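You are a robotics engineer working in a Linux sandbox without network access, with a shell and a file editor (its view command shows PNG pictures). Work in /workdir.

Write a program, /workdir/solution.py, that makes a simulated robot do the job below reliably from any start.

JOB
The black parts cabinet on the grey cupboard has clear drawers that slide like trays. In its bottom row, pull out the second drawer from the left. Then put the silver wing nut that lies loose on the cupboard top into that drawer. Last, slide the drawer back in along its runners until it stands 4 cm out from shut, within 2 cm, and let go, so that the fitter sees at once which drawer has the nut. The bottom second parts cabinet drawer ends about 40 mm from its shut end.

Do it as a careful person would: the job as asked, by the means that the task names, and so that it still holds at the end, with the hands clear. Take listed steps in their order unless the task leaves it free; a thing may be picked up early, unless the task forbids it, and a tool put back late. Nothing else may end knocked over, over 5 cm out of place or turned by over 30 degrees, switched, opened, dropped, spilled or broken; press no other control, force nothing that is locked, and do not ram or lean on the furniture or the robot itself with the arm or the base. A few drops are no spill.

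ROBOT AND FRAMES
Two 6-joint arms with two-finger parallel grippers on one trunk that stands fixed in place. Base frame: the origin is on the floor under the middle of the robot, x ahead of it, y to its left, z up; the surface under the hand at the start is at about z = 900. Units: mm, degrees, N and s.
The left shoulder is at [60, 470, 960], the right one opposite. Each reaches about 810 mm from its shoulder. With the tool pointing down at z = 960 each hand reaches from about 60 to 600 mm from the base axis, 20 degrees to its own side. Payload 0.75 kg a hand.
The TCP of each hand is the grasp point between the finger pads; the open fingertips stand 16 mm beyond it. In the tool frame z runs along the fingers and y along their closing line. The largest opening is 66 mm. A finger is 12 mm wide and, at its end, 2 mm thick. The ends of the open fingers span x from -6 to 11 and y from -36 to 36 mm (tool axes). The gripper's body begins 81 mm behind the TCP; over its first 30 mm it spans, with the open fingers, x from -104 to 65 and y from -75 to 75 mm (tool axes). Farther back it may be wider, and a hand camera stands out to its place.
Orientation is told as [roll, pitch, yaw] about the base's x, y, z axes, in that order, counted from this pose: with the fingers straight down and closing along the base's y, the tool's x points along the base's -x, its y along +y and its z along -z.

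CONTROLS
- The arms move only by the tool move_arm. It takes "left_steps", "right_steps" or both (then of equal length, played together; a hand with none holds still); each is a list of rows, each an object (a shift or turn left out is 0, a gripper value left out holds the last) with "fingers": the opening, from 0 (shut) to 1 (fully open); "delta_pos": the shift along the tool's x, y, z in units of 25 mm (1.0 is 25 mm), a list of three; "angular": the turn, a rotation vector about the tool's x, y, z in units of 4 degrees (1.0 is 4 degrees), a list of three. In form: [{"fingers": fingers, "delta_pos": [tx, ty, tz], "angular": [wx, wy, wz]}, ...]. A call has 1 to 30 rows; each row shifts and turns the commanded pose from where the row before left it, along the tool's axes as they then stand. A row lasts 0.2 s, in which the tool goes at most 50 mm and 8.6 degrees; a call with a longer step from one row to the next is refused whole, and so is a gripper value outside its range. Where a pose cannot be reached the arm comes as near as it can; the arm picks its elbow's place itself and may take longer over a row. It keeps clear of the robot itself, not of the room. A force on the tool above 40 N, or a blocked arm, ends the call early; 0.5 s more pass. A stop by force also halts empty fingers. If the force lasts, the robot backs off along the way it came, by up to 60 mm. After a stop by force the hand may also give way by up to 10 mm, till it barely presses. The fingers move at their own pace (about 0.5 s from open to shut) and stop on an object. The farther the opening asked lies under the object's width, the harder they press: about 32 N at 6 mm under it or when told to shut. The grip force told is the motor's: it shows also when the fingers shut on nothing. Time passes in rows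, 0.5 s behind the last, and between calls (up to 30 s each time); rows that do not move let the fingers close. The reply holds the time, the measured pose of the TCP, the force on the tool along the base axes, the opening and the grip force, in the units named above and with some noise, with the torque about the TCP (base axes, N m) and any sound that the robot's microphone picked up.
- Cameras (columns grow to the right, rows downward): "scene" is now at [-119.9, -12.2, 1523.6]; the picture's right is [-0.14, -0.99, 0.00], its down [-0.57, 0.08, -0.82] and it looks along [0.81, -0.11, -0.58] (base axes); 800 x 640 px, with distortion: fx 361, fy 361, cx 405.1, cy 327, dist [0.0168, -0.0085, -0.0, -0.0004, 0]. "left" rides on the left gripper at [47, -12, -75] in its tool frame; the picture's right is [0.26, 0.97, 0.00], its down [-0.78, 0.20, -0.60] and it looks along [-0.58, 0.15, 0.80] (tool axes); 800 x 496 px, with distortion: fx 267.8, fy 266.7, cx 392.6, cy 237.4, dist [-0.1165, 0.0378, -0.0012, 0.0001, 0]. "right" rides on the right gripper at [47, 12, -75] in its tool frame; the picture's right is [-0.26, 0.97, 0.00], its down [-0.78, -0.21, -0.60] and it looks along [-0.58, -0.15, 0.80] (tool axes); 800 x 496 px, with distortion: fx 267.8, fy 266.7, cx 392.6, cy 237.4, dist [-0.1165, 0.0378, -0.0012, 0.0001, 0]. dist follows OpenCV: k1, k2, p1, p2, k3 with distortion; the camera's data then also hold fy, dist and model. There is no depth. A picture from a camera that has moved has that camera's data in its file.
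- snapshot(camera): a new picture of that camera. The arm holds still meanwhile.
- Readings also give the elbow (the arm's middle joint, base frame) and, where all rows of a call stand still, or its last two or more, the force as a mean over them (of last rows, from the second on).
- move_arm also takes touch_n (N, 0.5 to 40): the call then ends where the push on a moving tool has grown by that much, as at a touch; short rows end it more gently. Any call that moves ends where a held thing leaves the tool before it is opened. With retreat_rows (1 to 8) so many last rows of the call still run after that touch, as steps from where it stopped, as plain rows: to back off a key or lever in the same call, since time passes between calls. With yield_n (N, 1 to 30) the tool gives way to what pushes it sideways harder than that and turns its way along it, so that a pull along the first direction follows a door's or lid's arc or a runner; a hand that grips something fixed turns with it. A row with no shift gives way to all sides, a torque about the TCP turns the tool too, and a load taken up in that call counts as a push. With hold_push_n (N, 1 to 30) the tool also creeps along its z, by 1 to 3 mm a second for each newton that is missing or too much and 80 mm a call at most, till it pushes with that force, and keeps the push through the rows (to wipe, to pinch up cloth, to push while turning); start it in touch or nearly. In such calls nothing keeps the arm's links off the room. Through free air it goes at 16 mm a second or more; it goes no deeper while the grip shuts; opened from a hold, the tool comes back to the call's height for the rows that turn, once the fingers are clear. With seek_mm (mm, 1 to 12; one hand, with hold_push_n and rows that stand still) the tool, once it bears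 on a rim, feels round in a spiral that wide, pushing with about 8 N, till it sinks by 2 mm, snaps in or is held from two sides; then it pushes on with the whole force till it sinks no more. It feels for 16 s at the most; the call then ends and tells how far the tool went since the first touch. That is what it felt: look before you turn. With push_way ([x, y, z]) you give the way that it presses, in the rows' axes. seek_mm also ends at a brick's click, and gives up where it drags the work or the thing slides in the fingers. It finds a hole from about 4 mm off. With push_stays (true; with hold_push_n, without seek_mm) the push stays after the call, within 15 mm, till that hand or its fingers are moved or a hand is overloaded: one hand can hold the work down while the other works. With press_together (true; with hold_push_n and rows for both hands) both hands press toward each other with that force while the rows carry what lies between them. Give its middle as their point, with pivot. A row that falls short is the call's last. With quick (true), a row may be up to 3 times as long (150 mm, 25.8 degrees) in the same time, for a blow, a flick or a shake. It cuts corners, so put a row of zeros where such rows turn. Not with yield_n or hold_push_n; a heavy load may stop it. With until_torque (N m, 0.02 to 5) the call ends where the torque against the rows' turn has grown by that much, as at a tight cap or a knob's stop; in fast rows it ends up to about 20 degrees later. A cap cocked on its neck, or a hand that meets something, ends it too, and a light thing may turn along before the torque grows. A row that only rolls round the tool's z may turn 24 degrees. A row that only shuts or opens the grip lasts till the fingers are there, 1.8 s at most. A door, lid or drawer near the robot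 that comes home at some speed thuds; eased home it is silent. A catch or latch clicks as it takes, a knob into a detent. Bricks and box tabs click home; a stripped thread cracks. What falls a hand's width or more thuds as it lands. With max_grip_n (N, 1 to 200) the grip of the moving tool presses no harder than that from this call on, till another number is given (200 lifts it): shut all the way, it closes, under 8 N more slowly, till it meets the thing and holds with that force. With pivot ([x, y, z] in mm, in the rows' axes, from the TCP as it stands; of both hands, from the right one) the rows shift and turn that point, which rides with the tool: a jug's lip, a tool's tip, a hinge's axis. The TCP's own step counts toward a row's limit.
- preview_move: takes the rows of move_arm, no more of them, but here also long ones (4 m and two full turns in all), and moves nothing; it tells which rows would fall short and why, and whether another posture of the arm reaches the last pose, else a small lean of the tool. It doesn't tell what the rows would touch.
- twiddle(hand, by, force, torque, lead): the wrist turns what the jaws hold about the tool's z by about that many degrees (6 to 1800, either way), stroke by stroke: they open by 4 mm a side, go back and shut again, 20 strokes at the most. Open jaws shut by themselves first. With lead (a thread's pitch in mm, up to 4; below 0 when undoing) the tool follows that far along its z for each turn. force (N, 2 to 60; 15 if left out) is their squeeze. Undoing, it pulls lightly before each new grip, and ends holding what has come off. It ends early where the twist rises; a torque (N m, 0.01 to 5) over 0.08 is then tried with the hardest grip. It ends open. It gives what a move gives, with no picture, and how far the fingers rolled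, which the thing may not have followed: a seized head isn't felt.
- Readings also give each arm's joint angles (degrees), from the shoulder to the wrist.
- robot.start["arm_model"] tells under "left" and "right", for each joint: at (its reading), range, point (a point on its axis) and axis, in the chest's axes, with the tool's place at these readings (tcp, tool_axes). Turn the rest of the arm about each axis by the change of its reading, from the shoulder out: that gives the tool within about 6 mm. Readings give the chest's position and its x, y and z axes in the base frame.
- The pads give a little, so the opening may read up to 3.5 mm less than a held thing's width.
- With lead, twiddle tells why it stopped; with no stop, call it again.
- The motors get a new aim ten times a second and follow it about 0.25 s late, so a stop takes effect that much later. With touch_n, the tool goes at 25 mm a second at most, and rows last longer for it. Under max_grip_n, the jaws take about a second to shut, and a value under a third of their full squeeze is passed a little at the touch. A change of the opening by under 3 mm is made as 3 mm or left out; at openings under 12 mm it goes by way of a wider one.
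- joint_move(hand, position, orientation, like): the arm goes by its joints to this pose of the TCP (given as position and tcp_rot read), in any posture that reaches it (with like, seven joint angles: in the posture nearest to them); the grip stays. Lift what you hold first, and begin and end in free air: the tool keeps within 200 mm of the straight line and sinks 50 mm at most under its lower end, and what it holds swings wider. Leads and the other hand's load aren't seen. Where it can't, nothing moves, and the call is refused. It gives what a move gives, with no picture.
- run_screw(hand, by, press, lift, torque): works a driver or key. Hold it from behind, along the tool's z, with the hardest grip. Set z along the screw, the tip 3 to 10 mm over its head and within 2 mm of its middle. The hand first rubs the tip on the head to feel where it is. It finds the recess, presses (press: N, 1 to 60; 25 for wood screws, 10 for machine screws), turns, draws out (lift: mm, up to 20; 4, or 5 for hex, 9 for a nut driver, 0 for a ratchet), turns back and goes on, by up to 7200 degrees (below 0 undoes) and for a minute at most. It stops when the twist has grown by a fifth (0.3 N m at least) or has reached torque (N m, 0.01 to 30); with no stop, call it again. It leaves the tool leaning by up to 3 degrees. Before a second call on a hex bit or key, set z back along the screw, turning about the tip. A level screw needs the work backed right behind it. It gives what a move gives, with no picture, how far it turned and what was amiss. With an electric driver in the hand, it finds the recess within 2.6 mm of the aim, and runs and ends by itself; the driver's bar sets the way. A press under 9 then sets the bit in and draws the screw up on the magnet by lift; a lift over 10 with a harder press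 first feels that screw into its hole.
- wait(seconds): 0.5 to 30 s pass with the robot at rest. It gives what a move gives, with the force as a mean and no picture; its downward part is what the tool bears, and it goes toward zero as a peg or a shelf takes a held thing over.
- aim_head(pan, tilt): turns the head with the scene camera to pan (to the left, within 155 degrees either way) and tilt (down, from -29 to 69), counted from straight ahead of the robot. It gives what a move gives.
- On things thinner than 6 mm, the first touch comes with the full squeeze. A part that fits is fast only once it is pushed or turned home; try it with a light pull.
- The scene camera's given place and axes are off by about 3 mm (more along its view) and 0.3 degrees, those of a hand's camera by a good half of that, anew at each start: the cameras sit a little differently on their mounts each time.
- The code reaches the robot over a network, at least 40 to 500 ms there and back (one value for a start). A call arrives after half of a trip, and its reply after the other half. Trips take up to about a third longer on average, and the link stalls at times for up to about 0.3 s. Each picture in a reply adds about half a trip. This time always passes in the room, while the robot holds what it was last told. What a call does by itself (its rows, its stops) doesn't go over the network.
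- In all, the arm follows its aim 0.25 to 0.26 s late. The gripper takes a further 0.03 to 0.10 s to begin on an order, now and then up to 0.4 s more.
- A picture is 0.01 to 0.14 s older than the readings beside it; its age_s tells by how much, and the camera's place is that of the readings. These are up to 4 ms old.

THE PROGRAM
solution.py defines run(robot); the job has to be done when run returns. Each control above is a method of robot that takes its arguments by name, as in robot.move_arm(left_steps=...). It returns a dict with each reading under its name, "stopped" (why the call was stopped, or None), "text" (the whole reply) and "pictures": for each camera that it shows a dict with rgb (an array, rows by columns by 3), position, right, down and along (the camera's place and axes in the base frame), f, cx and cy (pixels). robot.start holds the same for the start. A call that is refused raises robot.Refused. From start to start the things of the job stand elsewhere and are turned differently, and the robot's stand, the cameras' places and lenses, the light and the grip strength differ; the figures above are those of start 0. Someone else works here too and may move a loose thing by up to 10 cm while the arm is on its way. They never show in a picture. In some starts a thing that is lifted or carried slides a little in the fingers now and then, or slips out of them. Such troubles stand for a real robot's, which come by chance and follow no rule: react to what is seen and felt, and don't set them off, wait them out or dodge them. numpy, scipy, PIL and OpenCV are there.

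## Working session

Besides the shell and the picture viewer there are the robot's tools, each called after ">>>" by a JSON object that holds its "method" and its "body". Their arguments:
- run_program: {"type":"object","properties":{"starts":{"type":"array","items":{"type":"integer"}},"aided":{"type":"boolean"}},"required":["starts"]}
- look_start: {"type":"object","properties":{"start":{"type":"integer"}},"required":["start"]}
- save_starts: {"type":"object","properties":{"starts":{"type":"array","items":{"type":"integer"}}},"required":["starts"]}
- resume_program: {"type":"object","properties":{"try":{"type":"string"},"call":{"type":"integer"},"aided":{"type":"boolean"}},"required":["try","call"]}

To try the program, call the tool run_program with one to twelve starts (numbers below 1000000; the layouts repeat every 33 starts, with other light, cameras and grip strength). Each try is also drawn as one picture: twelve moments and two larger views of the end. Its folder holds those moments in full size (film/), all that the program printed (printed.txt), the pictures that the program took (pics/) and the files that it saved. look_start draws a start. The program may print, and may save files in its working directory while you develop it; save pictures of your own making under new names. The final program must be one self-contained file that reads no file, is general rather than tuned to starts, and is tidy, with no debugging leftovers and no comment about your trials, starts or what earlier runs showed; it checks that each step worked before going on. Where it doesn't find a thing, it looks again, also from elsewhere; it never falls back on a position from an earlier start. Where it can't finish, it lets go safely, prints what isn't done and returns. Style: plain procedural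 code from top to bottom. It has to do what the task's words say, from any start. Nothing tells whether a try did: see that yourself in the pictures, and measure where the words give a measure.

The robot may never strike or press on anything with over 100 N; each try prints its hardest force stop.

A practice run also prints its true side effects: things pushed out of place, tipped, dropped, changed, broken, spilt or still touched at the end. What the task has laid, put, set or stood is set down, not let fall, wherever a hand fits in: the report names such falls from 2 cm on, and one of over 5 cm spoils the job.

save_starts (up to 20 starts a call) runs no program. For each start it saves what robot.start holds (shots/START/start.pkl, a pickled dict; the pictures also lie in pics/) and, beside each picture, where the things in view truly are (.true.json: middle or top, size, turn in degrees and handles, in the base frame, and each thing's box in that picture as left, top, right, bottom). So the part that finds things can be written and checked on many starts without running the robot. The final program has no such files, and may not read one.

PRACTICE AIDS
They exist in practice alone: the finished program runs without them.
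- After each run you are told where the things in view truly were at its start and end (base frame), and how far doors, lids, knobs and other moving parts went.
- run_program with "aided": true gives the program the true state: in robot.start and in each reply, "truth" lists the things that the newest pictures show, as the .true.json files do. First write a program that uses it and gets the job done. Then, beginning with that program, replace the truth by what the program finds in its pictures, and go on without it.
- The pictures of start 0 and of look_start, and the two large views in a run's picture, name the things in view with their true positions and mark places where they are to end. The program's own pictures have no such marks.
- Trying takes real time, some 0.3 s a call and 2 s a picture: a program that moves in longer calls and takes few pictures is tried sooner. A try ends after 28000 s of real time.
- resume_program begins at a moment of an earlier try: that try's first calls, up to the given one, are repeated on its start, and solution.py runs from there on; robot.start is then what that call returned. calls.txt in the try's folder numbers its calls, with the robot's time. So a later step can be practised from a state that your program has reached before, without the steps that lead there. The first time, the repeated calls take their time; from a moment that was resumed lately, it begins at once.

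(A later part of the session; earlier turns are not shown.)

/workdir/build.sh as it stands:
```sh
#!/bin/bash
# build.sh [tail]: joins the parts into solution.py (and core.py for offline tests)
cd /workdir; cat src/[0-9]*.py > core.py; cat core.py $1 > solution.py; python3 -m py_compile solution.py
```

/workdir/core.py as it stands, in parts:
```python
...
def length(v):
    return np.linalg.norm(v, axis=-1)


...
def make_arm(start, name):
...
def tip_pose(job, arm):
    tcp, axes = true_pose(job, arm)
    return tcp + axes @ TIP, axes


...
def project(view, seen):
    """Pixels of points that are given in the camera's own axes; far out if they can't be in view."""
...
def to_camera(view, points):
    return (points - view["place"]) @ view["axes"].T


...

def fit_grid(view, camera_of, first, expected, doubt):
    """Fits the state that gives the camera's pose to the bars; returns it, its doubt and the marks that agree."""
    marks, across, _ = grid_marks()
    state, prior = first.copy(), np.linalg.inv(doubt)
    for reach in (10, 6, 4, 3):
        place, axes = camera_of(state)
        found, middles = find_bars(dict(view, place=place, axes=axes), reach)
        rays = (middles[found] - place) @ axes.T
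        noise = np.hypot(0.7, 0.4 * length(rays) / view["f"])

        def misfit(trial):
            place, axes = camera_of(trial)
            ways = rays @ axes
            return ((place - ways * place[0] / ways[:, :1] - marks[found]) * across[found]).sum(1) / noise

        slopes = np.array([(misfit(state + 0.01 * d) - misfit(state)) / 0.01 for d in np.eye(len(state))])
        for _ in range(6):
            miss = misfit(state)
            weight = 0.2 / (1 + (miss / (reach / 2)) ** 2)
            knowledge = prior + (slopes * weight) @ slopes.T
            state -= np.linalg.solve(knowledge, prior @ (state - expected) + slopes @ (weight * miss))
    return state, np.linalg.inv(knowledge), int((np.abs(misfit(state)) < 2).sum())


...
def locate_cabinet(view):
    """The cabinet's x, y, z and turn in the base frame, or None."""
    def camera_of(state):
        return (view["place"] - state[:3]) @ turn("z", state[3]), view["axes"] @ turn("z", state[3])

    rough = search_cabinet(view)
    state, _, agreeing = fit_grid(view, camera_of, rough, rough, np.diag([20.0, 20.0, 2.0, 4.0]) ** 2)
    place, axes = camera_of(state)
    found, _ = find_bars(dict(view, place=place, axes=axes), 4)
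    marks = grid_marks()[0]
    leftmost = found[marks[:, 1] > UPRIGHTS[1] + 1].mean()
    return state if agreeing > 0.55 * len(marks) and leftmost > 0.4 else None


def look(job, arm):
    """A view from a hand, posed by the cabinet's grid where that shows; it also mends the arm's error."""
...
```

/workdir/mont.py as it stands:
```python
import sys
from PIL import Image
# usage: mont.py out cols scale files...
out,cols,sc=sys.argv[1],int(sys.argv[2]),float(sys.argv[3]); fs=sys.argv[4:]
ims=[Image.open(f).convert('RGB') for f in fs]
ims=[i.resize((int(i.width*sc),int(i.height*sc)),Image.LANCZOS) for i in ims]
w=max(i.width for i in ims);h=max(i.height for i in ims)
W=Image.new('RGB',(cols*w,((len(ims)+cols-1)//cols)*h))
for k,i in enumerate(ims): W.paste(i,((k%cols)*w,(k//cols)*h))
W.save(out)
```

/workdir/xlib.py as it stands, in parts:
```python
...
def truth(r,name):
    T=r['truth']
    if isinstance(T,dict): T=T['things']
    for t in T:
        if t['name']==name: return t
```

View /workdir/start0/pics/000_scene.png

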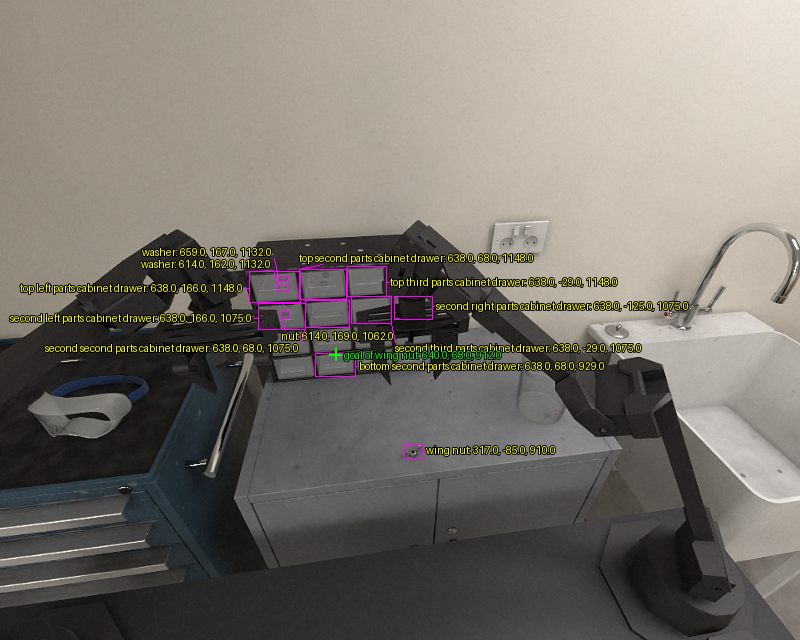

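```bash
cd /workdir && cat tab.py && python3 tab.py | head -50; cat shots/0/pics/000_scene.true.json | head -c 3000; nproc
```

```text
import pickle, json, glob
for s in range(40):
    st=pickle.load(open(f'shots/{s}/start.pkl','rb'))
    T={}
    for c in ['scene','left','right']:
        for t in json.load(open(f'shots/{s}/pics/000_{c}.true.json'))['things']:
            T.setdefault(t['name'],t)
    d=T.get('bottom second parts cabinet drawer',{}); n=T.get('wing nut',{})
    oth={k:v.get('centre') for k,v in T.items() if 'drawer' not in k and k not in('nut','washer','wing nut')}
    print(s,'H',d.get('handles'),d.get('axis'),d.get('now'),'nut',n.get('centre'),n.get('yaw'),n.get('tilt'),n.get('size'),'L',st['left_position'],'R',st['right_position'],st['head pan, tilt'],st['pictures']['scene']['position'],oth)
0 H [[555.0, 68.0, 944.0]] [-1.0, 0.0, 0.0] 0.0 nut [317.0, -85.0, 910.0] -71.0 0 [38.0, 12.0, 19.0] L [302.5, 185.4, 1155.3] R [280.3, -76.0, 1155.2] [-8.0, 35.2] [-119.9  -12.2 1523.6] {}
1 H [[555.0, 68.0, 944.0]] [-1.0, 0.0, 0.0] 0.0 nut [389.0, 6.0, 910.0] 107.0 0 [38.0, 12.0, 19.0] L [297.8, 192.5, 1155.6] R [300.5, -470.1, 1158.4] [-1.1, 47.1] [-127.4   -1.6 1506.1] {'measuring jug': [356.0, -350.0, 972.0], 'safety goggles': [468.0, 530.0, 997.0]}
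2 H [[555.0, 68.0, 944.0]] [-1.0, 0.0, 0.0] 0.0 nut [347.0, -79.0, 910.0] -163.0 0 [38.0, 12.0, 19.0] L [262.3, 123.8, 1155.5] R [274.9, -92.2, 1154.8] [19.6, 37.7] [-125.5   29.  1519.8] {'measuring jug': [346.0, -350.0, 972.0]}
3 H [[555.0, 18.0, 944.0]] [-1.0, 0.0, 0.0] 0.0 nut [409.0, -130.0, 910.0] 155.0 0 [38.0, 12.0, 19.0] L [265.7, 116.3, 1155.3] R [269.7, -108.0, 1155.6] [-8.7, 49.4] [-130.3  -11.7 1503. ] {}
4 H [[605.0, 169.0, 944.0]] [-1.0, 0.0, 0.0] 0.0 nut [380.0, 97.0, 910.0] 144.0 0 [38.0, 12.0, 19.0] L [294.0, 198.4, 1155.3] R [300.5, -470.2, 1158.7] [29.3, 41.3] [-133.7   41.2 1514.5] {'measuring jug': [534.0, -250.0, 972.0]}
5 H [[555.0, -81.0, 944.0]] [-1.0, 0.0, 0.0] 0.0 nut [459.0, -145.0, 910.0] 62.0 0 [38.0, 12.0, 19.0] L [300.6, 469.9, 1157.9] R [291.0, -202.5, 1156.2] [3.9, 37.3] [-120.4    5.9 1520.3] {'safety goggles': [468.0, 380.0, 997.0], 'torch': [468.0, 700.0, 982.0]}
6 H [[555.0, 19.0, 944.0]] [-1.0, 0.0, 0.0] 0.0 nut [440.0, -3.0, 910.0] 115.0 0 [38.0, 12.0, 19.0] L [271.9, 102.0, 1155.1] R [275.7, -90.9, 1155.7] [-7.9, 36.2] [-120.4  -12.  1522. ] {}
7 H [[605.0, 68.0, 944.0]] [-1.0, 0.0, 0.0] 0.0 nut [509.0, -87.0, 910.0] -168.0 0 [38.0, 12.0, 19.0] L [244.4, 666.1, 1146.2] R [269.1, -108.4, 1155.3] [-12.7, 36.8] [-122.1  -19.1 1521.2] {'safety goggles': [518.0, 530.0, 997.0], 'torch': [518.0, 850.0, 982.0], 'measuring jug': [544.0, -350.0, 972.0]}
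8 H [[555.0, 19.0, 944.0]] [-1.0, 0.0, 0.0] 0.0 nut [410.0, -85.0, 910.0] 56.0 0 [38.0, 12.0, 19.0] L [262.8, 123.3, 1155.5] R [273.7, -95.8, 1155.2] [-7.6, 36.3] [-120.5  -11.5 1521.9] {}
9 H [[555.0, 18.0, 944.0]] [-1.0, 0.0, 0.0] 0.0 nut [442.0, -56.0, 910.0] 122.0 0 [38.0, 12.0, 19.0] L [274.4, 95.9, 1155.2] R [261.4, -126.1, 1155.6] [10.8, 37.8] [-122.1   16.2 1519.6] {}
10 H [[555.0, -32.0, 944.0]] [-1.0, 0.0, 0.0] 0.0 nut [466.0, -135.0, 910.0] -120.0 0 [38.0, 12.0, 19.0] L [300.5, 470.3, 1158.3] R [295.5, -195.6, 1156.4] [-3.0, 31.3] [-117.3   -4.8 1529.6] {'safety goggles': [468.0, 430.0, 997.0], 'measuring jug': [403.0, -399.0, 972.0], 'torch': [468.0, 750.0, 982.0]}
11 H [[555.0, 118.0, 944.0]] [-1.0, 0.0, 0.0] 0.0 nut [360.0, 94.0, 910.0] -19.0 0 [38.0, 12.0, 19.0] L [271.1, 228.2, 1156.2] R [300.3, -469.5, 1157.9] [9.7, 41.4] [-124.2   14.1 1514.2] {'measuring jug': [403.0, -336.0, 972.0]}
12 H [[555.0, 18.0, 944.0]] [-1.0, 0.0, 0.0] 0.0 nut [332.0, -76.0, 910.0] -55.0 0 [38.0, 12.0, 19.0] L [277.2, 87.7, 1155.3] R [263.2, -121.3, 1155.2] [11.1, 52.7] [-134.    14.4 1498.6] {'measuring jug': [403.0, -435.0, 972.0]}
13 H [[555.0, 19.0, 944.0]] [-1.0, 0.0, 0.0] 0.0 nut [412.0, -118.0, 910.0] 44.0 0 [38.0, 12.0, 19.0] L [273.8, 95.5, 1155.0] R [260.6, -126.8, 1156.2] [7.1, 40.2] [-122.7   10.5 1516. ] {'measuring jug': [403.0, -367.0, 972.0]}
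14 H [[555.0, 18.0, 944.0]] [-1.0, 0.0, 0.0] 0.0 nut [359.0, -84.0, 910.0] 158.0 0 [38.0, 12.0, 19.0] L [273.4, 97.7, 1154.8] R [261.9, -124.2, 1155.8] [-22.0, 43.3] [-130.3  -30.9 1511.5] {}
15 H [[555.0, 68.0, 944.0]] [-1.0, 0.0, 0.0] 0.0 nut [394.0, 6.0, 910.0] 100.0 0 [38.0, 12.0, 19.0] L [291.5, 202.1, 1156.1] R [276.3, -88.7, 1155.1] [15.4, 33.8] [-121.5   23.5 1525.8] {'measuring jug': [469.0, -350.0, 972.0]}
16 H [[555.0, 18.0, 944.0]] [-1.0, 0.0, 0.0] 0.0 nut [411.0, -156.0, 910.0] 113.0 0 [38.0, 12.0, 19.0] L [263.7, 646.8, 1147.9] R [260.7, -126.9, 1155.9] [-7.5, 36.7] [-120.7  -11.3 1521.3] {'safety goggles': [468.0, 480.0, 997.0], 'torch': [468.0, 800.0, 982.0], 'measuring jug': [341.0, -400.0, 972.0]}
17 H [[705.0, 169.0, 944.0]] [-1.0, 0.0, 0.0] 0.0 nut [500.0, 50.0, 910.0] -117.0 0 [38.0, 12.0, 19.0] L [300.6, 188.0, 1156.3] R [300.6, -470.5, 1158.4] [15.4, 40.8] [-125.6   22.4 1515.1] {'measuring jug': [594.0, -250.0, 972.0]}
18 H [[605.0, 68.0, 944.0]] [-1.0, 0.0, 0.0] 0.0 nut [419.0, -29.0, 910.0] 142.0 0 [38.0, 12.0, 19.0] L [267.9, 112.1, 1155.3] R [273.7, -96.5, 1154.6] [12.1, 45.2] [-127.6   17.  1508.8] {'measuring jug': [555.0, -350.0, 972.0]}
19 H [[605.0, 68.0, 944.0]] [-1.0, 0.0, 0.0] 0.0 nut [448.0, -9.0, 910.0] 90.0 0 [38.0, 12.0, 19.0] L [261.0, 126.6, 1155.1] R [300.6, -470.2, 1158.1] [20.2, 35.4] [-124.5   30.3 1523.3] {'measuring jug': [418.0, -350.0, 972.0]}
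20 H [[555.0, -382.0, 944.0]] [-1.0, 0.0, 0.0] 0.0 nut [373.0, -485.0, 910.0] 160.0 0 [38.0, 12.0, 19.0] L [300.6, 470.2, 1158.0] R [316.2, -436.7, 1157.1] [-44.5, 29.7] [-142.4  -63.5 1532.2] {'torch': [468.0, 400.0, 982.0]}
21 H [[605.0, 68.0, 944.0]] [-1.0, 0.0, 0.0] 0.0 nut [501.0, -106.0, 910.0] -16.0 0 [38.0, 12.0, 19.0] L [260.0, 130.2, 1155.4] R [263.2, -120.6, 1155.4] [-9.7, 38.1] [-122.   -14.5 1519.1] {'measuring jug': [453.0, -275.0, 972.0]}
22 H [[555.0, 68.0, 944.0]] [-1.0, 0.0, 0.0] 0.0 nut [323.0, -103.0, 910.0] 52.0 0 [38.0, 12.0, 19.0] L [263.0, 123.3, 1155.6] R [278.9, -80.8, 1155.1] [-16.5, 36.6] [-123.5  -24.8 1521.4] {'measuring jug': [472.0, -350.0, 972.0]}
23 H [[605.0, 68.0, 944.0]] [-1.0, 0.0, 0.0] 0.0 nut [369.0, -20.0, 910.0] -64.0 0 [38.0, 12.0, 19.0] L [255.4, 137.4, 1155.5] R [300.4, -470.2, 1158.0] [-13.6, 52.9] [-134.9  -17.5 1498.4] {'measuring jug': [453.0, -312.0, 972.0]}
24 H [[555.0, 19.0, 944.0]] [-1.0, 0.0, 0.0] 0.0 nut [419.0, -40.0, 910.0] 107.0 0 [38.0, 12.0, 19.0] L [274.6, 94.5, 1154.9] R [257.2, -134.0, 1155.6] [6.1, 53.1] [-133.3    7.9 1498.1] {}
25 H [[555.0, 68.0, 944.0]] [-1.0, 0.0, 0.0] 0.0 nut [366.0, 24.0, 910.0] -15.0 0 [38.0, 12.0, 19.0] L [263.2, 122.7, 1155.1] R [280.6, -76.7, 1154.6] [0.5, 50.8] [-1.3070e+02  8.0000e-01  1.5011e+03] {'measuring jug': [346.0, -350.0, 972.0]}
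26 H [[555.0, 68.0, 944.0]] [-1.0, 0.0, 0.0] 0.0 nut [385.0, -44.0, 910.0] -49.0 0 [38.0, 12.0, 19.0] L [267.5, 112.3, 1155.1] R [275.9, -91.2, 1155.3] [-6.1, 43.9] [-125.3   -8.7 1510.6] {}
27 H [[555.0, -32.0, 944.0]] [-1.0, 0.0, 0.0] 0.0 nut [475.0, -117.0, 910.0] 131.0 0 [38.0, 12.0, 19.0] L [268.3, 111.7, 1155.2] R [296.1, -194.8, 1156.4] [-12.3, 38.6] [-123.1  -18.3 1518.4] {'measuring jug': [403.0, -413.0, 972.0]}
28 H [[555.0, -82.0, 944.0]] [-1.0, 0.0, 0.0] 0.0 nut [408.0, -115.0, 910.0] 93.0 0 [38.0, 12.0, 19.0] L [300.6, 469.7, 1158.5] R [290.1, -203.5, 1156.3] [4.2, 36.6] [-120.1    6.4 1521.4] {'safety goggles': [468.0, 380.0, 997.0], 'torch': [468.0, 700.0, 982.0]}
29 H [[605.0, 68.0, 944.0]] [-1.0, 0.0, 0.0] 0.0 nut [421.0, -74.0, 910.0] -118.0 0 [38.0, 12.0, 19.0] L [310.0, 172.1, 1155.6] R [300.4, -469.9, 1158.1] [-11.7, 42.3] [-125.4  -16.9 1512.9] {'measuring jug': [527.0, -350.0, 972.0]}
30 H [[555.0, -81.0, 944.0]] [-1.0, 0.0, 0.0] 0.0 nut [464.0, -175.0, 910.0] 174.0 0 [38.0, 12.0, 19.0] L [279.1, 79.7, 1155.0] R [278.8, -217.6, 1156.5] [5.4, 45.7] [-126.6    7.5 1508. ] {'safety goggles': [468.0, 380.0, 997.0]}
31 H [[555.0, 18.0, 944.0]] [-1.0, 0.0, 0.0] 0.0 nut [365.0, -128.0, 910.0] 24.0 0 [38.0, 12.0, 19.0] L [261.8, 648.4, 1150.9] R [263.0, -123.1, 1155.4] [6.4, 38.9] [-121.8    9.6 1518. ] {'safety goggles': [468.0, 480.0, 997.0], 'torch': [468.0, 800.0, 982.0], 'measuring jug': [463.0, -400.0, 972.0]}
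32 H [[555.0, 18.0, 944.0]] [-1.0, 0.0, 0.0] 0.0 nut [508.0, -98.0, 910.0] 118.0 0 [38.0, 12.0, 19.0] L [257.5, 134.1, 1155.3] R [269.0, -109.2, 1155.5] [-12.7, 37.1] [-122.2  -19.1 1520.7] {'measuring jug': [484.0, -400.0, 972.0]}
33 H [[555.0, 68.0, 944.0]] [-1.0, 0.0, 0.0] 0.0 nut [317.0, -85.0, 910.0] -71.0 0 [38.0, 12.0, 19.0] L [301.8, 186.2, 1155.5] R [300.4, -470.1, 1158.4] [-16.3, 38.5] [-124.4  -24.1 1518.5] {'measuring jug': [403.0, -398.0, 972.0]}
34 H [[555.0, 68.0, 944.0]] [-1.0, 0.0, 0.0] 0.0 nut [389.0, 6.0, 910.0] 107.0 0 [38.0, 12.0, 19.0] L [262.6, 124.2, 1155.4] R [271.5, -101.9, 1155.0] [-13.8, 36.0] [-122.   -20.9 1522.3] {'measuring jug': [356.0, -350.0, 972.0]}
35 H [[555.0, 68.0, 944.0]] [-1.0, 0.0, 0.0] 0.0 nut [347.0, -79.0, 910.0] -163.0 0 [38.0, 12.0, 19.0] L [261.4, 126.1, 1178.1] R [268.2, -110.1, 1155.1] [-8.2, 46.2] [-127.6  -11.5 1507.3] {'measuring jug': [346.0, -350.0, 972.0]}
36 H [[555.0, 18.0, 944.0]] [-1.0, 0.0, 0.0] 0.0 nut [409.0, -130.0, 910.0] 155.0 0 [38.0, 12.0, 19.0] L [266.3, 115.4, 1155.0] R [272.8, -99.6, 1155.0] [9.7, 35.6] [-120.5   14.8 1522.9] {}
37 H [[605.0, 169.0, 944.0]] [-1.0, 0.0, 0.0] 0.0 nut [380.0, 97.0, 910.0] 144.0 0 [38.0, 12.0, 19.0] L [304.6, 287.3, 1156.0] R [300.5, -470.4, 1158.5] [30.3, 53.7] [-143.6   37.1 1497.3] {'measuring jug': [534.0, -250.0, 972.0], 'safety goggles': [518.0, 630.0, 997.0]}
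38 H [[555.0, -81.0, 944.0]] [-1.0, 0.0, 0.0] 0.0 nut [459.0, -145.0, 910.0] 62.0 0 [38.0, 12.0, 19.0] L [300.4, 470.0, 1157.8] R [292.4, -200.7, 1156.0] [-10.9, 41.1] [-124.2  -15.9 1514.6] {'safety goggles': [468.0, 380.0, 997.0], 'torch': [468.0, 700.0, 982.0]}
39 H [[555.0, 18.0, 944.0]] [-1.0, 0.0, 0.0] 0.0 nut [440.0, -3.0, 910.0] 115.0 0 [38.0, 12.0, 19.0] L [272.1, 101.2, 1155.2] R [266.1, -115.1, 1155.9] [-15.0, 38.4] [-123.9  -22.3 1518.7] {}
{"time_s": 0.0, "things": [{"name": "bottom second parts cabinet drawer", "centre": [638.0, 68.0, 929.0], "handles": [[555.0, 68.0, 944.0]], "moves": "slides", "axis": [-1.0, 0.0, 0.0], "now": 0.0, "shut_open": [0.0, 125.0], "box": [315, 353, 355, 376]}, {"name": "wing nut", "centre": [317.0, -85.0, 910.0], "size": [38.0, 12.0, 19.0], "yaw": -71.0, "tilt": 0, "foot_top_z": [900.0, 919.0], "box": [404, 444, 422, 458]}, {"name": "bottom second parts cabinet drawer inside", "top": [640.0, 68.0, 912.0], "size": [83.0, 145.0], "yaw": -90.0}, {"name": "washer", "centre": [614.0, 162.0, 1132.0], "size": [24.0, 24.0, 3.0], "yaw": -76.0, "tilt": 0, "foot_top_z": [1131.0, 1133.0], "box": [277, 285, 288, 291]}, {"name": "nut", "centre": [614.0, 169.0, 1062.0], "size": [19.0, 16.0, 8.0], "yaw": -57.0, "tilt": 0, "foot_top_z": [1058.0, 1066.0], "box": [281, 311, 289, 318]}, {"name": "nut", "centre": [614.0, 72.0, 1135.0], "size": [19.0, 16.0, 8.0], "yaw": -74.0, "tilt": 0, "foot_top_z": [1131.0, 1139.0]}, {"name": "washer", "centre": [615.0, -126.0, 1132.0], "size": [24.0, 24.0, 3.0], "yaw": -70.0, "tilt": 0, "foot_top_z": [1131.0, 1133.0]}, {"name": "top left parts cabinet drawer", "centre": [638.0, 166.0, 1148.0], "handles": [[555.0, 166.0, 1163.0]], "moves": "slides", "axis": [-1.0, 0.0, 0.0], "now": 0.0, "shut_open": [0.0, 125.0],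 "box": [249, 271, 300, 302]}, {"name": "second left parts cabinet drawer", "centre": [638.0, 166.0, 1075.0], "handles": [[555.0, 166.0, 1090.0]], "moves": "slides", "axis": [-1.0, 0.0, 0.0], "now": 0.0, "shut_open": [0.0, 125.0], "box": [258, 303, 305, 329]}, {"name": "top second parts cabinet drawer", "centre": [638.0, 68.0, 1148.0], "handles": [[555.0, 68.0, 1163.0]], "moves": "slides", "axis": [-1.0, 0.0, 0.0], "now": 0.0, "shut_open": [0.0, 125.0], "box": [299, 269, 346, 299]}, {"name": "top third parts cabinet drawer", "centre": [638.0, -29.0, 1148.0], "handles": [[555.0, -29.0, 1163.0]], "moves": "slides", "axis": [-1.0, 0.0, 0.0], "now": 0.0, "shut_open": [0.0, 125.0], "box": [347, 266, 386, 296]}, {"name": "top right parts cabinet drawer", "centre": [638.0, -125.0, 1148.0], "handles": [[555.0, -126.0, 1163.0]], "moves": "slides", "axis": [-1.0, 0.0, 0.0], "now": 0.0, "shut_open": [0.0, 125.0]}, {"name": "washer", "centre": [659.0, 167.0, 1132.0], "size": [24.0, 24.0, 3.0], "yaw": -64.0, "tilt": 0, "foot_top_z": [1131.0, 1133.0], "box": [278, 276, 288, 281]}, {"name": "second second parts cabinet drawer", "centre": [638.0, 68.0, 1075.0], "handles": [[555.0, 68.0, 1090.0]], "moves": "slides", "axis": [-1.0, 0.0, 0.0], "now": 0.0, "shut_open": [0.0, 125.0], "box": [305, 300, 349, 327]}, {"name": "second third parts cabinet drawer", "centre": [638.0, -29.0, 1075.0], "handles": [[555.0, -29.0, 1090.0]], "moves": "slides", "axis": [-1.0, 0.0, 0.0], "now": 0.0, "shut_open": [0.0, 125.0], "box": [351, 296, 391, 323]}, {"name": "second right parts cabinet drawer", "centre": [638.0, -125.0, 1075.0], "handles": [[555.0, -126.0, 1092
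```

```bash
cd /workdir && ls runs runs/005_start1/pics | head -70; python3 - <<'E'
import pickle
for s in (1,):
    L=pickle.load(open(f'runs/005_start{s}/log.pkl','rb'))
    for k,(a,r) in enumerate(L):
        if a[0]=='go': print(k,a[1],a[2].round(),r[a[1]+'_tcp_rot'])
        else: print(k,a if a!='start' else a)
E
```

```text
runs:
002_start1
004_start1
005_start1
005_start3
005_start9
006_start41
006_start42

runs/005_start1/pics:
000_left.json
000_left.png
000_right.json
000_right.png
000_scene.json
000_scene.png
004_scene.json
004_scene.png
007_left.json
007_left.png
010_left.json
010_left.png
012_left.json
012_left.png
014_left.json
014_left.png
016_left.json
016_left.png
019_left.json
019_left.png
021_left.json
021_left.png
023_left.json
023_left.png
025_left.json
025_left.png
028_left.json
028_left.png
030_left.json
030_left.png
037_right.json
037_right.png
039_right.json
039_right.png
041_right.json
041_right.png
043_right.json
043_right.png
046_right.json
046_right.png
048_right.json
048_right.png
050_right.json
050_right.png
053_right.json
053_right.png
055_right.json
055_right.png
057_right.json
057_right.png
059_right.json
059_right.png
068_right.json
068_right.png
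070_right.json
070_right.png
074_right.json
074_right.png
075_left.json
075_left.png
0 start
1 left [ 300.  470. 1200.] [-0.5, 1.4, -0.1]
2 right [ 300. -470. 1200.] [0.1, -0.2, 0.1]
3 ('snap', 'scene')
4 left [ 330.  250. 1150.] [-1.0, -30.2, 0.8]
5 left [ 405.   68. 1074.] [0.6, -49.4, -0.3]
6 ('snap', 'left')
7 left [ 455.   68. 1004.] [-1.8, -59.9, 1.9]
8 ('snap', 'left')
9 left [505.  68. 974.] [-0.5, -59.5, 0.9]
10 ('snap', 'left')
11 left [505.  68. 959.] [-1.4, -60.0, 1.5]
12 ('snap', 'left')
13 left [435.  68. 959.] [2.0, -58.9, -1.5]
14 ('snap', 'left')
15 left [ 435.   68. 1044.] [1.2, -34.8, -0.8]
16 ('snap', 'left')
17 left [ 435.   68. 1044.] [0.8, -33.2, -35.2]
18 ('snap', 'left')
19 left [ 379.   16. 1030.] [0.1, -20.4, -39.9]
20 ('snap', 'left')
21 left [379.  16. 980.] [-0.3, -20.5, -39.9]
22 ('snap', 'left')
23 left [389.   6. 950.] [-0.1, -20.0, -40.2]
24 ('snap', 'left')
25 left [389.   6. 960.] [0.0, -24.9, 0.0]
26 ('snap', 'left')
27 left [ 330.  250. 1150.] [0.1, -29.6, -0.2]
28 left [ 300.  470. 1200.] [-0.6, -0.2, -0.2]
29 right [ 330. -250. 1150.] [-0.5, -29.8, 0.2]
30 right [ 405.   68. 1074.] [-1.1, -48.8, 0.8]
31 ('snap', 'right')
32 right [ 455.   68. 1004.] [-3.6, -58.0, 3.3]
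33 ('snap', 'right')
34 right [505.  68. 974.] [-2.3, -58.7, 2.1]
35 ('snap', 'right')
36 right [505.  68. 959.] [-1.0, -58.7, 1.1]
37 ('snap', 'right')
38 right [435.  68. 959.] [-5.1, -57.8, 4.4]
39 ('snap', 'right')
40 right [ 435.   68. 1044.] [-0.9, -41.9, 0.6]
41 ('snap', 'right')
42 right [ 435.   68. 1044.] [-7.1, -38.0, 39.2]
43 ('snap', 'right')
44 right [ 379.   -4. 1030.] [-5.9, -23.5, 42.5]
45 ('snap', 'right')
46 right [379.  -4. 980.] [-5.1, -25.1, 42.2]
47 ('snap', 'right')
48 right [389.   6. 950.] [-5.3, -24.5, 42.5]
49 ('snap', 'right')
50 right [389.   6. 960.] [-0.7, -31.6, 0.8]
51 ('snap', 'right')
52 right [ 330. -250. 1150.] [-1.0, -36.2, 0.8]
53 right [ 300. -470. 1200.] [0.0, -7.3, 0.2]
54 left [ 380.  100. 1130.] [-0.4, -0.2, -0.1]
55 right [ 380. -120. 1200.] [-7.1, -32.3, 63.6]
56 right [ 380.  -70. 1180.] [-12.1, -51.5, 94.8]
57 ('snap', 'right')
58 left [ 380.  100. 1130.] [-0.6, 0.5, -89.6]
59 ('snap', 'right')
60 left [ 380.  100. 1130.] [-0.5, 0.2, -89.9]
61 left [ 380.  100. 1130.] [-0.5, 0.2, -89.9]
62 ('snap', 'right')
63 ('snap', 'left')
64 left [ 380.  100. 1130.] [-0.6, -0.5, -179.5]
65 ('snap', 'right')
66 left [ 380.  100. 1130.] [-0.4, -0.6, -179.8]
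67 left [ 380.  100. 1130.] [-0.4, -0.5, -179.8]
68 ('snap', 'left')
69 left [ 380.  100. 1130.] [-0.4, -0.6, -179.8]
70 left [ 380.  100. 1130.] [-0.4, -0.6, -179.8]
71 ('snap', 'left')
```

```bash
cd /workdir && rm -f pics/z.png && P=runs/005_start1/pics && python3 mont.py pics/z.png 2 1 $P/010_left.png $P/014_left.png $P/021_left.png $P/023_left.png $P/025_left.png $P/028_left.png
```

```text
(no output)
```

View /workdir/pics/z.png

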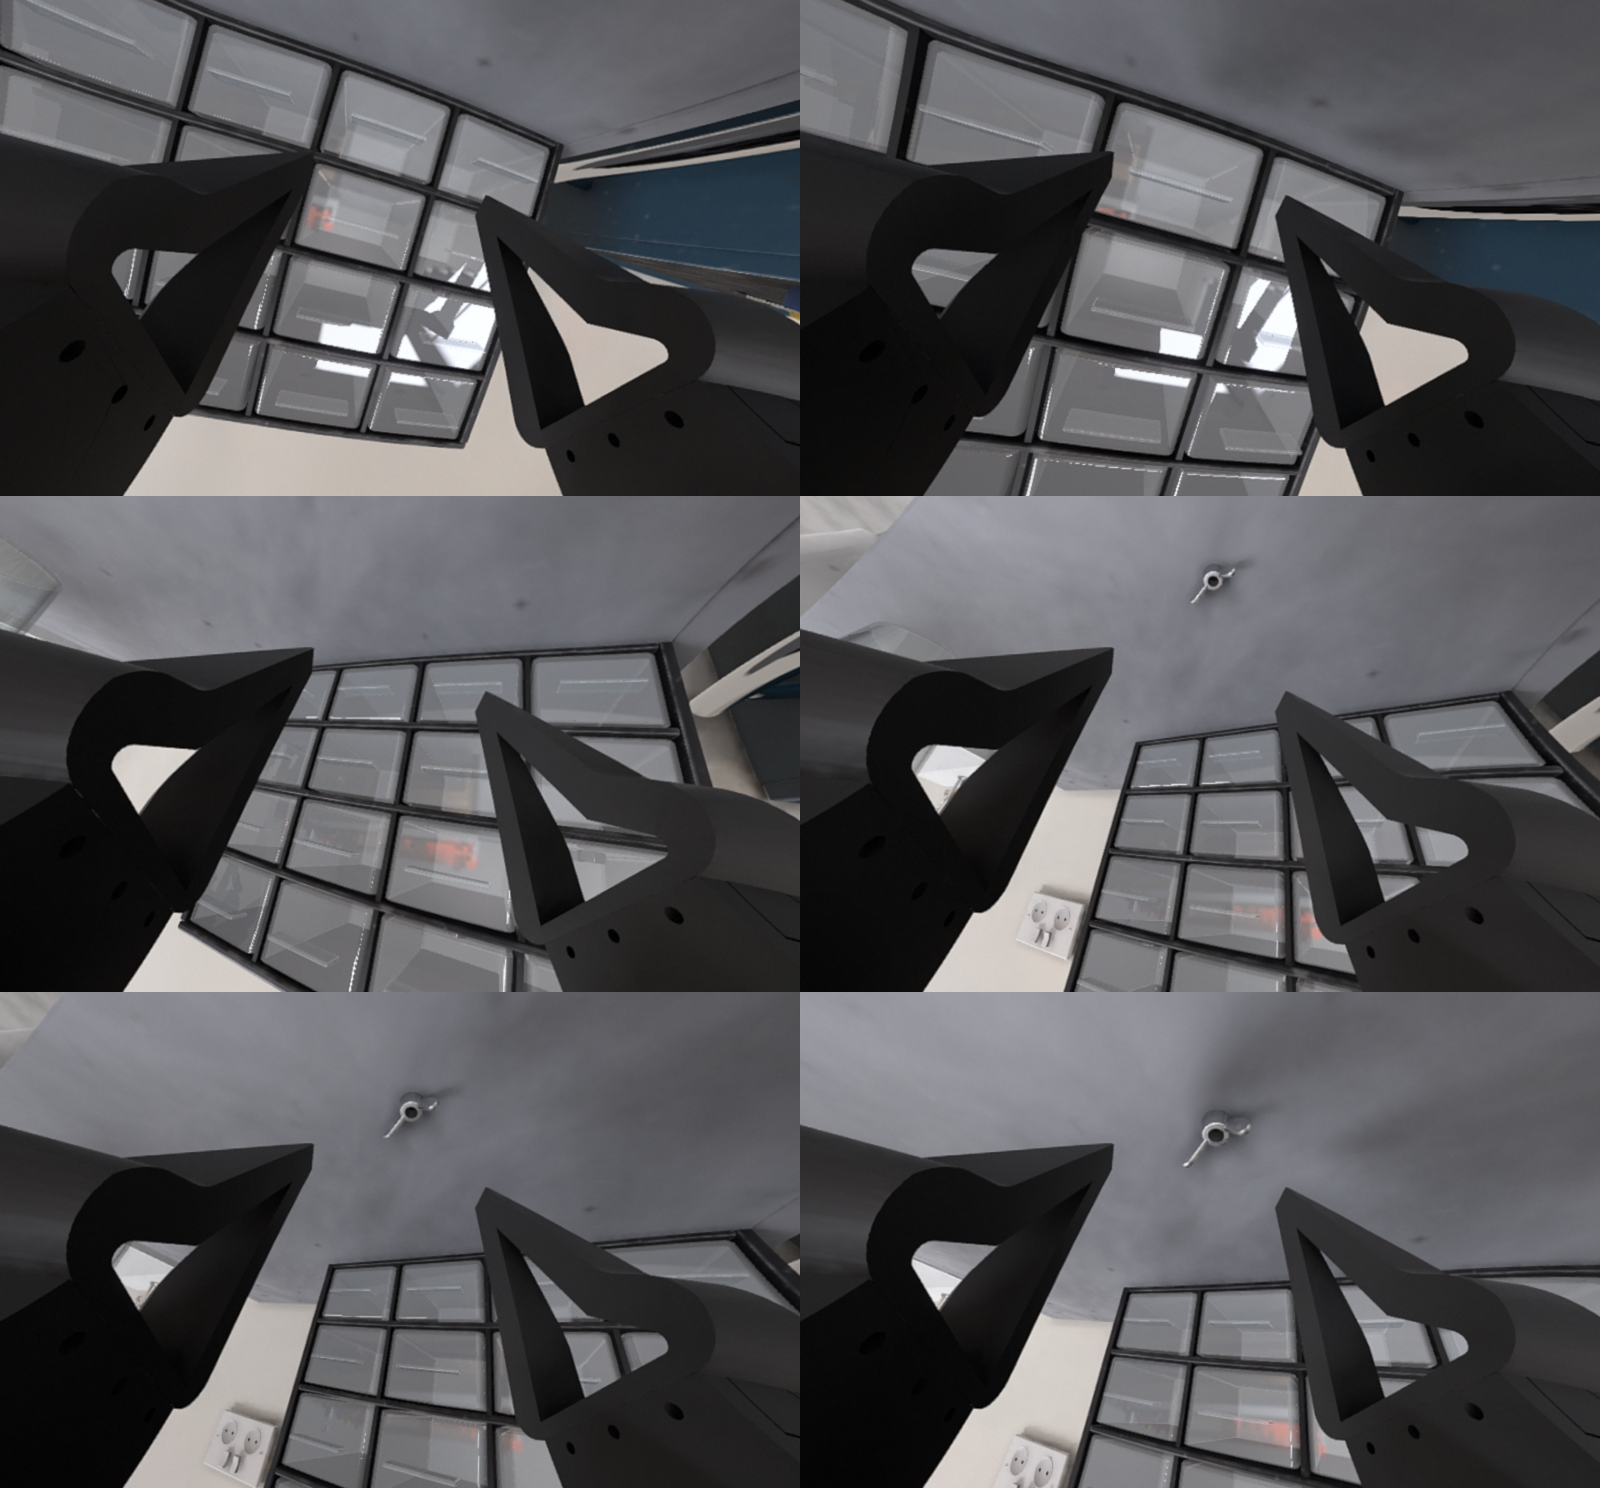

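```bash
cd /workdir && rm -f pics/z.png && python3 - <<'E'
import pickle,cv2,numpy as np
from core import *
from xlib import truth
import json
tiles=[]
for s in (1,3,9):
    L=pickle.load(open(f'runs/005_start{s}/log.pkl','rb'))
    for k,(a,r) in enumerate(L):
        if a[0]=='snap' and a[1]!='scene':
            t=truth(r,'wing nut') if 'truth' in r else None
            if t and 'box' in t:
                b=t['box']; im=r['pictures'][a[1]]['rgb']
                w=max(b[2]-b[0],b[3]-b[1])
                if w<45: continue
                cx,cy=(b[0]+b[2])/2,(b[1]+b[3])/2; h=w*0.7
                c=cv2.getRectSubPix(np.ascontiguousarray(im),(int(2*h),int(2*h)),(cx,cy))
                c=cv2.resize(c,(300,300),interpolation=cv2.INTER_CUBIC); cv2.putText(c,f'{s}:{k} {w}',(5,15),0,.5,(255,255,0)); tiles.append(c)
print(len(tiles)); tiles=tiles[:20]
while len(tiles)%5: tiles.append(tiles[0]*0)
cv2.imwrite('pics/z.png',np.vstack([np.hstack(tiles[i:i+5]) for i in range(0,len(tiles),5)])[...,::-1])
E
```

```text
0Traceback (most recent call last):
  File "<stdin>", line 20, in <module>
    return _nx.concatenate(arrs, 0, dtype=dtype, casting=casting)
           ~~~~~~~~~~~~~~~^^^^^^^^^^^^^^^^^^^^^^^^^^^^^^^^^^^^^^^
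ValueError: need at least one array to concatenate
```

View /workdir/pics/z.png

```text
The path /workdir/pics/z.png does not exist. Please provide a valid path.
```

```bash
cd /workdir && python3 - <<'E'
import pickle
L=pickle.load(open(f'runs/005_start1/log.pkl','rb'))
for k in (20,22,24,26,45,47):
    r=L[k][1]; print(k,list(r.keys()), [t for t in r['truth'] if 'wing' in t['name']] if isinstance(r['truth'],list) else r['truth'].keys())
E
```

```text
20 ['stopped', 'text', 'taken', 'truth', 'pictures'] [{'name': 'wing nut', 'centre': [389.0, 6.0, 910.0], 'size': [38.0, 12.0, 19.0], 'yaw': 107.0, 'tilt': 0, 'foot_top_z': [900.0, 919.0]}]
22 ['stopped', 'text', 'taken', 'truth', 'pictures'] [{'name': 'wing nut', 'centre': [389.0, 6.0, 910.0], 'size': [38.0, 12.0, 19.0], 'yaw': 107.0, 'tilt': 0, 'foot_top_z': [900.0, 919.0]}]
24 ['stopped', 'text', 'taken', 'truth', 'pictures'] [{'name': 'wing nut', 'centre': [389.0, 6.0, 910.0], 'size': [38.0, 12.0, 19.0], 'yaw': 107.0, 'tilt': 0, 'foot_top_z': [900.0, 919.0]}]
26 ['stopped', 'text', 'taken', 'truth', 'pictures'] [{'name': 'wing nut', 'centre': [389.0, 6.0, 910.0], 'size': [38.0, 12.0, 19.0], 'yaw': 107.0, 'tilt': 0, 'foot_top_z': [900.0, 919.0]}]
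45 ['stopped', 'text', 'taken', 'truth', 'pictures'] [{'name': 'wing nut', 'centre': [389.0, 6.0, 910.0], 'size': [38.0, 12.0, 19.0], 'yaw': 107.0, 'tilt': 0, 'foot_top_z': [900.0, 919.0]}]
47 ['stopped', 'text', 'taken', 'truth', 'pictures'] [{'name': 'wing nut', 'centre': [389.0, 6.0, 910.0], 'size': [38.0, 12.0, 19.0], 'yaw': 107.0, 'tilt': 0, 'foot_top_z': [900.0, 919.0]}]
```

```bash
cd /workdir && ./build.sh && cat > t2.py <<'E'
import pickle,time,cv2
from core import *
from xlib import truth
np.set_printoptions(precision=1,suppress=True,linewidth=200)
class Fake:
    def snapshot(s,camera): return s.r
views=[]
for s in (1,3,9):
    L=pickle.load(open(f'runs/005_start{s}/log.pkl','rb')); st=L[0][1]
    H=None;N=None
    for a,r in L:
        if 'truth' in r:
            d=truth(r,'bottom second parts cabinet drawer'); n=truth(r,'wing nut')
            if d and H is None: H=np.array(d['handles'][0])
            if n and N is None: N=n
    o=np.array([H[0]+10,H[1],900.])
    job={'robot':Fake(),'origin':o,'axes':np.eye(3),'reply':st}
    arms={h:make_arm(st,h) for h in('left','right')}
    for k,(a,r) in enumerate(L[:52]):
        if a[0]=='go': job['reply']=r
        if a[0]=='snap' and a[1]!='scene':
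            job['robot'].r=r; t=time.time(); v=look(job,arms[a[1]]); v.pop('camera_of')
            nut=np.array(N['centre'])-o
            seen=to_camera(v,nut); px=project(v,seen)
            print(s,k,a[1],v['agreeing'],arms[a[1]]['error'],tip_pose(job,arms[a[1]])[0],px,round(time.time()-t,1))
            if 20<px[0]<780 and 20<px[1]<470 and length(seen)<260: views.append((s,k,v,nut,N['yaw']))
pickle.dump(views,open('nutviews.pkl','wb'))
tiles=[]
for s,k,v,nut,yaw in views:
    seen=to_camera(v,nut); px=project(v,seen); h=int(v['f']*70/seen[2])
    c=cv2.resize(cv2.getRectSubPix(np.ascontiguousarray(v['rgb']),(h,h),tuple(map(float,px))),(280,280),interpolation=cv2.INTER_CUBIC)
    cv2.putText(c,f'{s}:{k}',(5,15),0,.5,(255,255,0)); cv2.drawMarker(c,(140,140),(255,0,0),0,8); tiles.append(c)
while len(tiles)%6: tiles.append(tiles[0]*0)
cv2.imwrite('pics/z.png',np.vstack([np.hstack(tiles[i:i+6]) for i in range(0,len(tiles),6)])[...,::-1])
E
rm -f pics/z.png; python3 t2.py
```

```text
1 6 left 126 [ 0.2 -0.4 -0.2 -2.5 -0.2 -1.1 -0.1  1.5  1.2] [-156.6    5.2  161.7] [ 299.3 -431.9] 0.5
1 8 left 93 [ 0.5 -0.5  0.4 -3.1 -0.9 -0.8 -1.9  0.2  6.4] [-105.5    2.9  100.3] [-100. -100.] 0.4
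1 10 left 67 [ 0.4 -0.5  0.6 -3.1 -0.8 -0.8 -2.4  0.1  7.1] [-57.9   4.8  62.7] [-100. -100.] 0.4
1 12 left 67 [ 0.5 -0.4  0.5 -3.1 -0.9 -0.7 -2.3  0.1  7.1] [-54.5   2.1  53. ] [-100. -100.] 0.4
1 14 left 92 [ 0.5 -0.5  0.5 -3.4 -1.  -0.4 -3.5 -0.6  8.2] [-123.5    1.8   32.8] [  36.6 -151.4] 0.4
1 16 left 85 [ 0.9 -0.3  0.8 -2.4 -1.6 -1.2 -4.9 -1.5  8.1] [-129.7   -2.7  121.4] [ 315.  -200.7] 0.4
1 18 left 100 [ 0.8 -0.2  0.8 -2.4 -1.7 -1.1 -4.1 -1.7  8.3] [-127.3   -9.1  121. ] [303.5 -48.9] 0.4
1 20 left 86 [ 0.8 -0.1  0.8 -2.4 -1.8 -1.4 -4.2 -2.2  8.6] [-186.6  -56.6  121.2] [417.   84.5] 0.4
1 22 left 74 [ 0.7 -0.1  0.8 -2.4 -1.7 -1.5 -4.2 -3.3  8.9] [-188.2  -59.7   79.3] [416.4 120.1] 0.4
1 24 left 49 [ 0.7 -0.1  0.8 -2.5 -1.5 -1.7 -4.4 -3.6  9.1] [-182.2  -68.8   44.4] [423.4 143.7] 0.4
1 26 left 72 [ 0.7 -0.   0.8 -2.2 -1.4 -1.8 -4.5 -2.2  8.8] [-179.1  -64.4   47. ] [408.3 136.1] 0.4
1 31 right 125 [ 1.6 -0.  -0.2 -3.2 -1.   2.2 -2.9  4.2  0.2] [-163.7   -7.9  169.5] [ 155.5 -195.4] 0.4
1 33 right 88 [ 1.5 -0.2 -0.  -2.5 -1.   2.  -4.4  4.4  2.3] [-120.4    0.    88.5] [-100. -100.] 0.5
1 35 right 90 [ 1.5 -0.2  0.  -2.  -0.7  1.7 -4.9  4.2  3.4] [-72.8  -3.6  71.8] [-100. -100.] 0.4
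1 37 right 73 [ 1.5 -0.3  0.  -1.8 -0.7  1.7 -4.9  4.3  3.6] [-72.8  -1.   60.3] [-100. -100.] 0.4
1 39 right 89 [ 1.4 -0.4 -0.2 -1.1 -0.9  1.3 -8.1  5.6  4.6] [-142.5    0.4   33.7] [157.5 149.7] 0.4
1 41 right 101 [ 1.  -0.1  0.3 -2.4 -1.2  2.1 -6.5  6.2  6.7] [-138.    -7.   112.1] [168.3 -71.9] 0.4
1 43 right 83 [ 1.  -0.   0.3 -2.6 -1.   2.4 -9.3  8.1  6.5] [-141.7   -0.9   85.1] [ 184.5 -207. ] 0.5
1 45 right 88 [ 1.   0.1  0.1 -2.8 -1.4  2.5 -9.6  8.6  6.5] [-194.7  -74.1   71.7] [396.4 126.6] 0.4
1 47 right 73 [  1.    0.1   0.1  -2.7  -1.3   2.6 -10.    9.    6.3] [-192.6  -76.3   42.4] [401.3 162.1] 0.4
1 49 right 64 [  1.    0.1   0.2  -2.6  -1.3   2.8 -10.9   8.6   7.5] [-183.7  -69.    12.7] [398.2 197.2] 0.4
1 51 right 61 [  0.9   0.1   0.3  -2.2  -1.4   1.9 -10.7   8.8   8.6] [-178.8  -68.4   21.1] [404.4 163.4] 0.4
3 6 left 122 [ 1.3 -0.2 -0.2 -3.1  0.9 -2.7  2.1  0.5  1.1] [-146.8   10.2  158.2] [-100. -100.] 0.5
3 8 left 88 [ 1.5 -0.3  0.2 -3.5  0.4 -2.3  1.2  0.1  4.5] [-93.9  12.   97.1] [-100. -100.] 0.4
3 10 left 53 [ 1.4 -0.4  0.3 -3.8  0.2 -2.2  1.3  0.1  5.6] [-45.6  13.8  61.6] [-100. -100.] 0.3
3 12 left 51 [ 1.4 -0.4  0.4 -4.   0.4 -2.1  1.6 -0.4  5.7] [-43.2  11.4  52.2] [-100. -100.] 0.3
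3 14 left 77 [ 1.2 -0.4  0.5 -3.6  0.4 -2.5  2.2  0.9  6.7] [-112.2   12.7   29.7] [-100. -100.] 0.3
3 16 left 87 [ 1.2 -0.1  0.9 -2.9  0.2 -3.4  1.7 -0.2  7.6] [-123.5    7.   128.6] [-100. -100.] 0.3
3 18 left 90 [ 1.   0.1  0.7 -3.1  0.1 -3.2  3.3 -0.2  7.9] [-122.5   -2.9  112.6] [209.1  42.6] 0.3
3 20 left 88 [ 0.9 -0.1  1.  -2.8  0.5 -3.9  4.2 -1.3  8.8] [-143.4  -73.7  121.8] [315.7  66.4] 0.3
3 22 left 56 [ 0.8 -0.1  1.  -2.9  0.6 -4.2  4.5 -2.7  8.4] [-141.7  -79.7   49.5] [275.9 132.7] 0.3
3 24 left 52 [ 0.8 -0.2  1.  -2.8  0.7 -4.3  4.4 -2.9  8.4] [-129.7  -91.6   45.2] [276.9 106.8] 0.3
3 26 left 51 [ 0.7 -0.   0.8 -2.8  0.8 -4.5  3.8 -1.3  8.4] [-128.8  -86.7   47.9] [267.3  43.7] 0.3
3 31 right 115 [-1.7 -0.1  0.3  5.9  0.8 -4.4  3.9 -5.7  1.2] [-147.3  -16.1  149. ] [103.3  -6.6] 0.3
3 33 right 96 [-2.  -0.3  0.4  6.5  0.9 -4.7  3.6 -5.5  3.1] [-93.  -22.7  85.3] [-100. -100.] 0.3
3 35 right 55 [-2.1 -0.2  0.4  6.7  0.5 -4.8  1.6 -6.   4.3] [-42.6 -25.1  52.2] [-100. -100.] 0.3
3 37 right 53 [-2.2 -0.1  0.4  6.7  0.  -4.9 -0.2 -6.8  5.6] [-41.9 -23.3  41.9] [-100. -100.] 0.3
3 39 right 71 [-2.3 -0.   0.1  6.8  0.5 -5.1 -2.3 -5.2  4.8] [-112.6  -24.7   14.8] [-14.1 222.9] 0.3
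3 41 right 83 [-2.4  0.  -0.   6.4 -0.2 -4.9 -3.7 -4.8  4.2] [-125.1   -5.2  126.4] [79.3 26.1] 0.3
3 43 right 58 [-2.3  0.2  0.   6.4  0.2 -4.8 -3.1 -4.5  4.2] [-125.    -2.4  108.3] [-100. -100.] 0.3
3 45 right 94 [-2.3  0.6 -0.3  6.3  0.5 -4.5 -3.6 -2.4  5.1] [-167.6 -153.2  107.3] [365.4 102.4] 0.3
3 47 right 79 [-2.3  0.5 -0.3  6.4  0.6 -4.3 -4.3 -1.9  5.3] [-169.9 -156.3   72.1] [374.6 133.7] 0.3
3 49 right 68 [-2.3  0.5 -0.3  6.3  0.6 -4.2 -4.7 -1.6  5.5] [-159.6 -148.1   44. ] [374.4 143.5] 0.4
3 51 right 43 [-2.3  0.6 -0.3  6.1  0.5 -4.4 -3.9 -1.9  5.1] [-159.1 -155.7   40.7] [399.7 141.2] 0.4
9 6 left 129 [-1.2 -0.3 -0.1  1.2 -1.1  2.9 -2.3  1.7  0.7] [-161.2   -4.4  171.6] [318.1 -95.6] 0.3
9 8 left 102 [-1.1 -0.4  0.2  0.7 -1.1  3.  -3.2  0.9  2.7] [-111.5  -10.   108.5] [ 232.1 -241.9] 0.3
9 10 left 82 [-1.1 -0.5  0.4  0.5 -0.9  3.2 -3.4  0.3  3.6] [-65.   -8.5  73.3] [-100. -100.] 0.3
9 12 left 74 [-1.2 -0.5  0.5  0.4 -0.9  3.3 -3.7  0.3  4. ] [-63.7 -11.5  63.1] [-100. -100.] 0.3
9 14 left 101 [-1.  -0.7  0.5 -0.2 -1.4  3.7 -4.5 -0.1  6. ] [-132.8  -11.3   40.1] [252.3  94.6] 0.3
9 16 left 92 [-0.6 -0.4  0.9  1.  -1.9  2.7 -5.1 -0.4  7. ] [-132.2   -7.3  141.3] [308.8 -20.7] 0.3
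9 18 left 114 [-0.7 -0.2  0.7  1.2 -2.   2.6 -4.  -0.7  7.7] [-129.7  -12.   121.8] [332.7  61.9] 0.3
9 20 left 97 [-0.9 -0.1  0.6  1.5 -1.8  2.3 -4.6 -0.4  7.6] [-132.7  -54.8  134. ] [390.8  61.7] 0.3
9 22 left 60 [-0.9 -0.2  0.6  1.5 -1.6  2.  -4.5 -1.5  7.5] [-133.3  -59.5   55.1] [383.5 143.2] 0.3
9 24 left 58 [-0.9 -0.2  0.6  1.5 -1.5  1.8 -4.3 -2.   7.4] [-125.2  -69.4   49.3] [394.3 129.1] 0.3
9 26 left 53 [-1.  -0.   0.4  1.2 -1.6  1.7 -5.1 -0.4  7.4] [-123.9  -68.6   58.7] [397.3 103.8] 0.4
9 31 right 124 [ 0.3 -0.3 -0.2  1.  -0.2 -0.5 -0.5 -0.4  1.3] [-153.2    0.4  164.3] [231.9  -0.7] 0.4
9 33 right 93 [ 0.2 -0.3  0.2  1.5 -0.6 -0.6 -1.9 -0.8  4.4] [-104.2    4.2  100.7] [103.  -14.7] 0.3
9 35 right 74 [ 0.1 -0.3  0.3  1.5 -0.8 -0.5 -3.8 -1.4  5.3] [-57.2   0.8  65.6] [-100. -100.] 0.3
9 37 right 67 [ 0.1 -0.2  0.3  1.6 -0.8 -0.5 -4.1 -1.5  5.4] [-56.    3.5  56.6] [-100. -100.] 0.3
9 39 right 90 [-0.2 -0.3 -0.1  2.4 -0.8 -1.3 -7.6  0.9  6.1] [-127.5    4.2   32.8] [215.8 179.5] 0.4
9 41 right 93 [-0.5  0.   0.3  1.2 -1.4 -0.4 -8.   1.3  7.3] [-129.1    4.1  134.5] [237.6  51.2] 0.3
9 43 right 81 [-0.4  0.2  0.1  0.8 -1.1 -0.2 -8.   2.1  7.9] [-129.8    9.7  116.4] [178.9 -20. ] 0.3
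9 45 right 87 [-0.3  0.4  0.   0.8 -1.3 -0.2 -7.   2.2  7.7] [-133.9  -72.8  104.5] [370.   97.5] 0.3
9 47 right 71 [-0.3  0.4 -0.   0.9 -1.1 -0.1 -6.9  2.3  8.2] [-136.9  -75.5   64.7] [372.7 135.1] 0.3
9 49 right 59 [-0.3  0.4 -0.1  0.8 -1.   0.1 -7.   2.6  8.2] [-128.5  -68.    43.7] [366.2 141.2] 0.3
9 51 right 55 [-0.1  0.4 -0.   0.7 -0.9  0.3 -8.1  2.1  8.2] [-127.7  -70.7   48.4] [376.  133.7] 0.3
```

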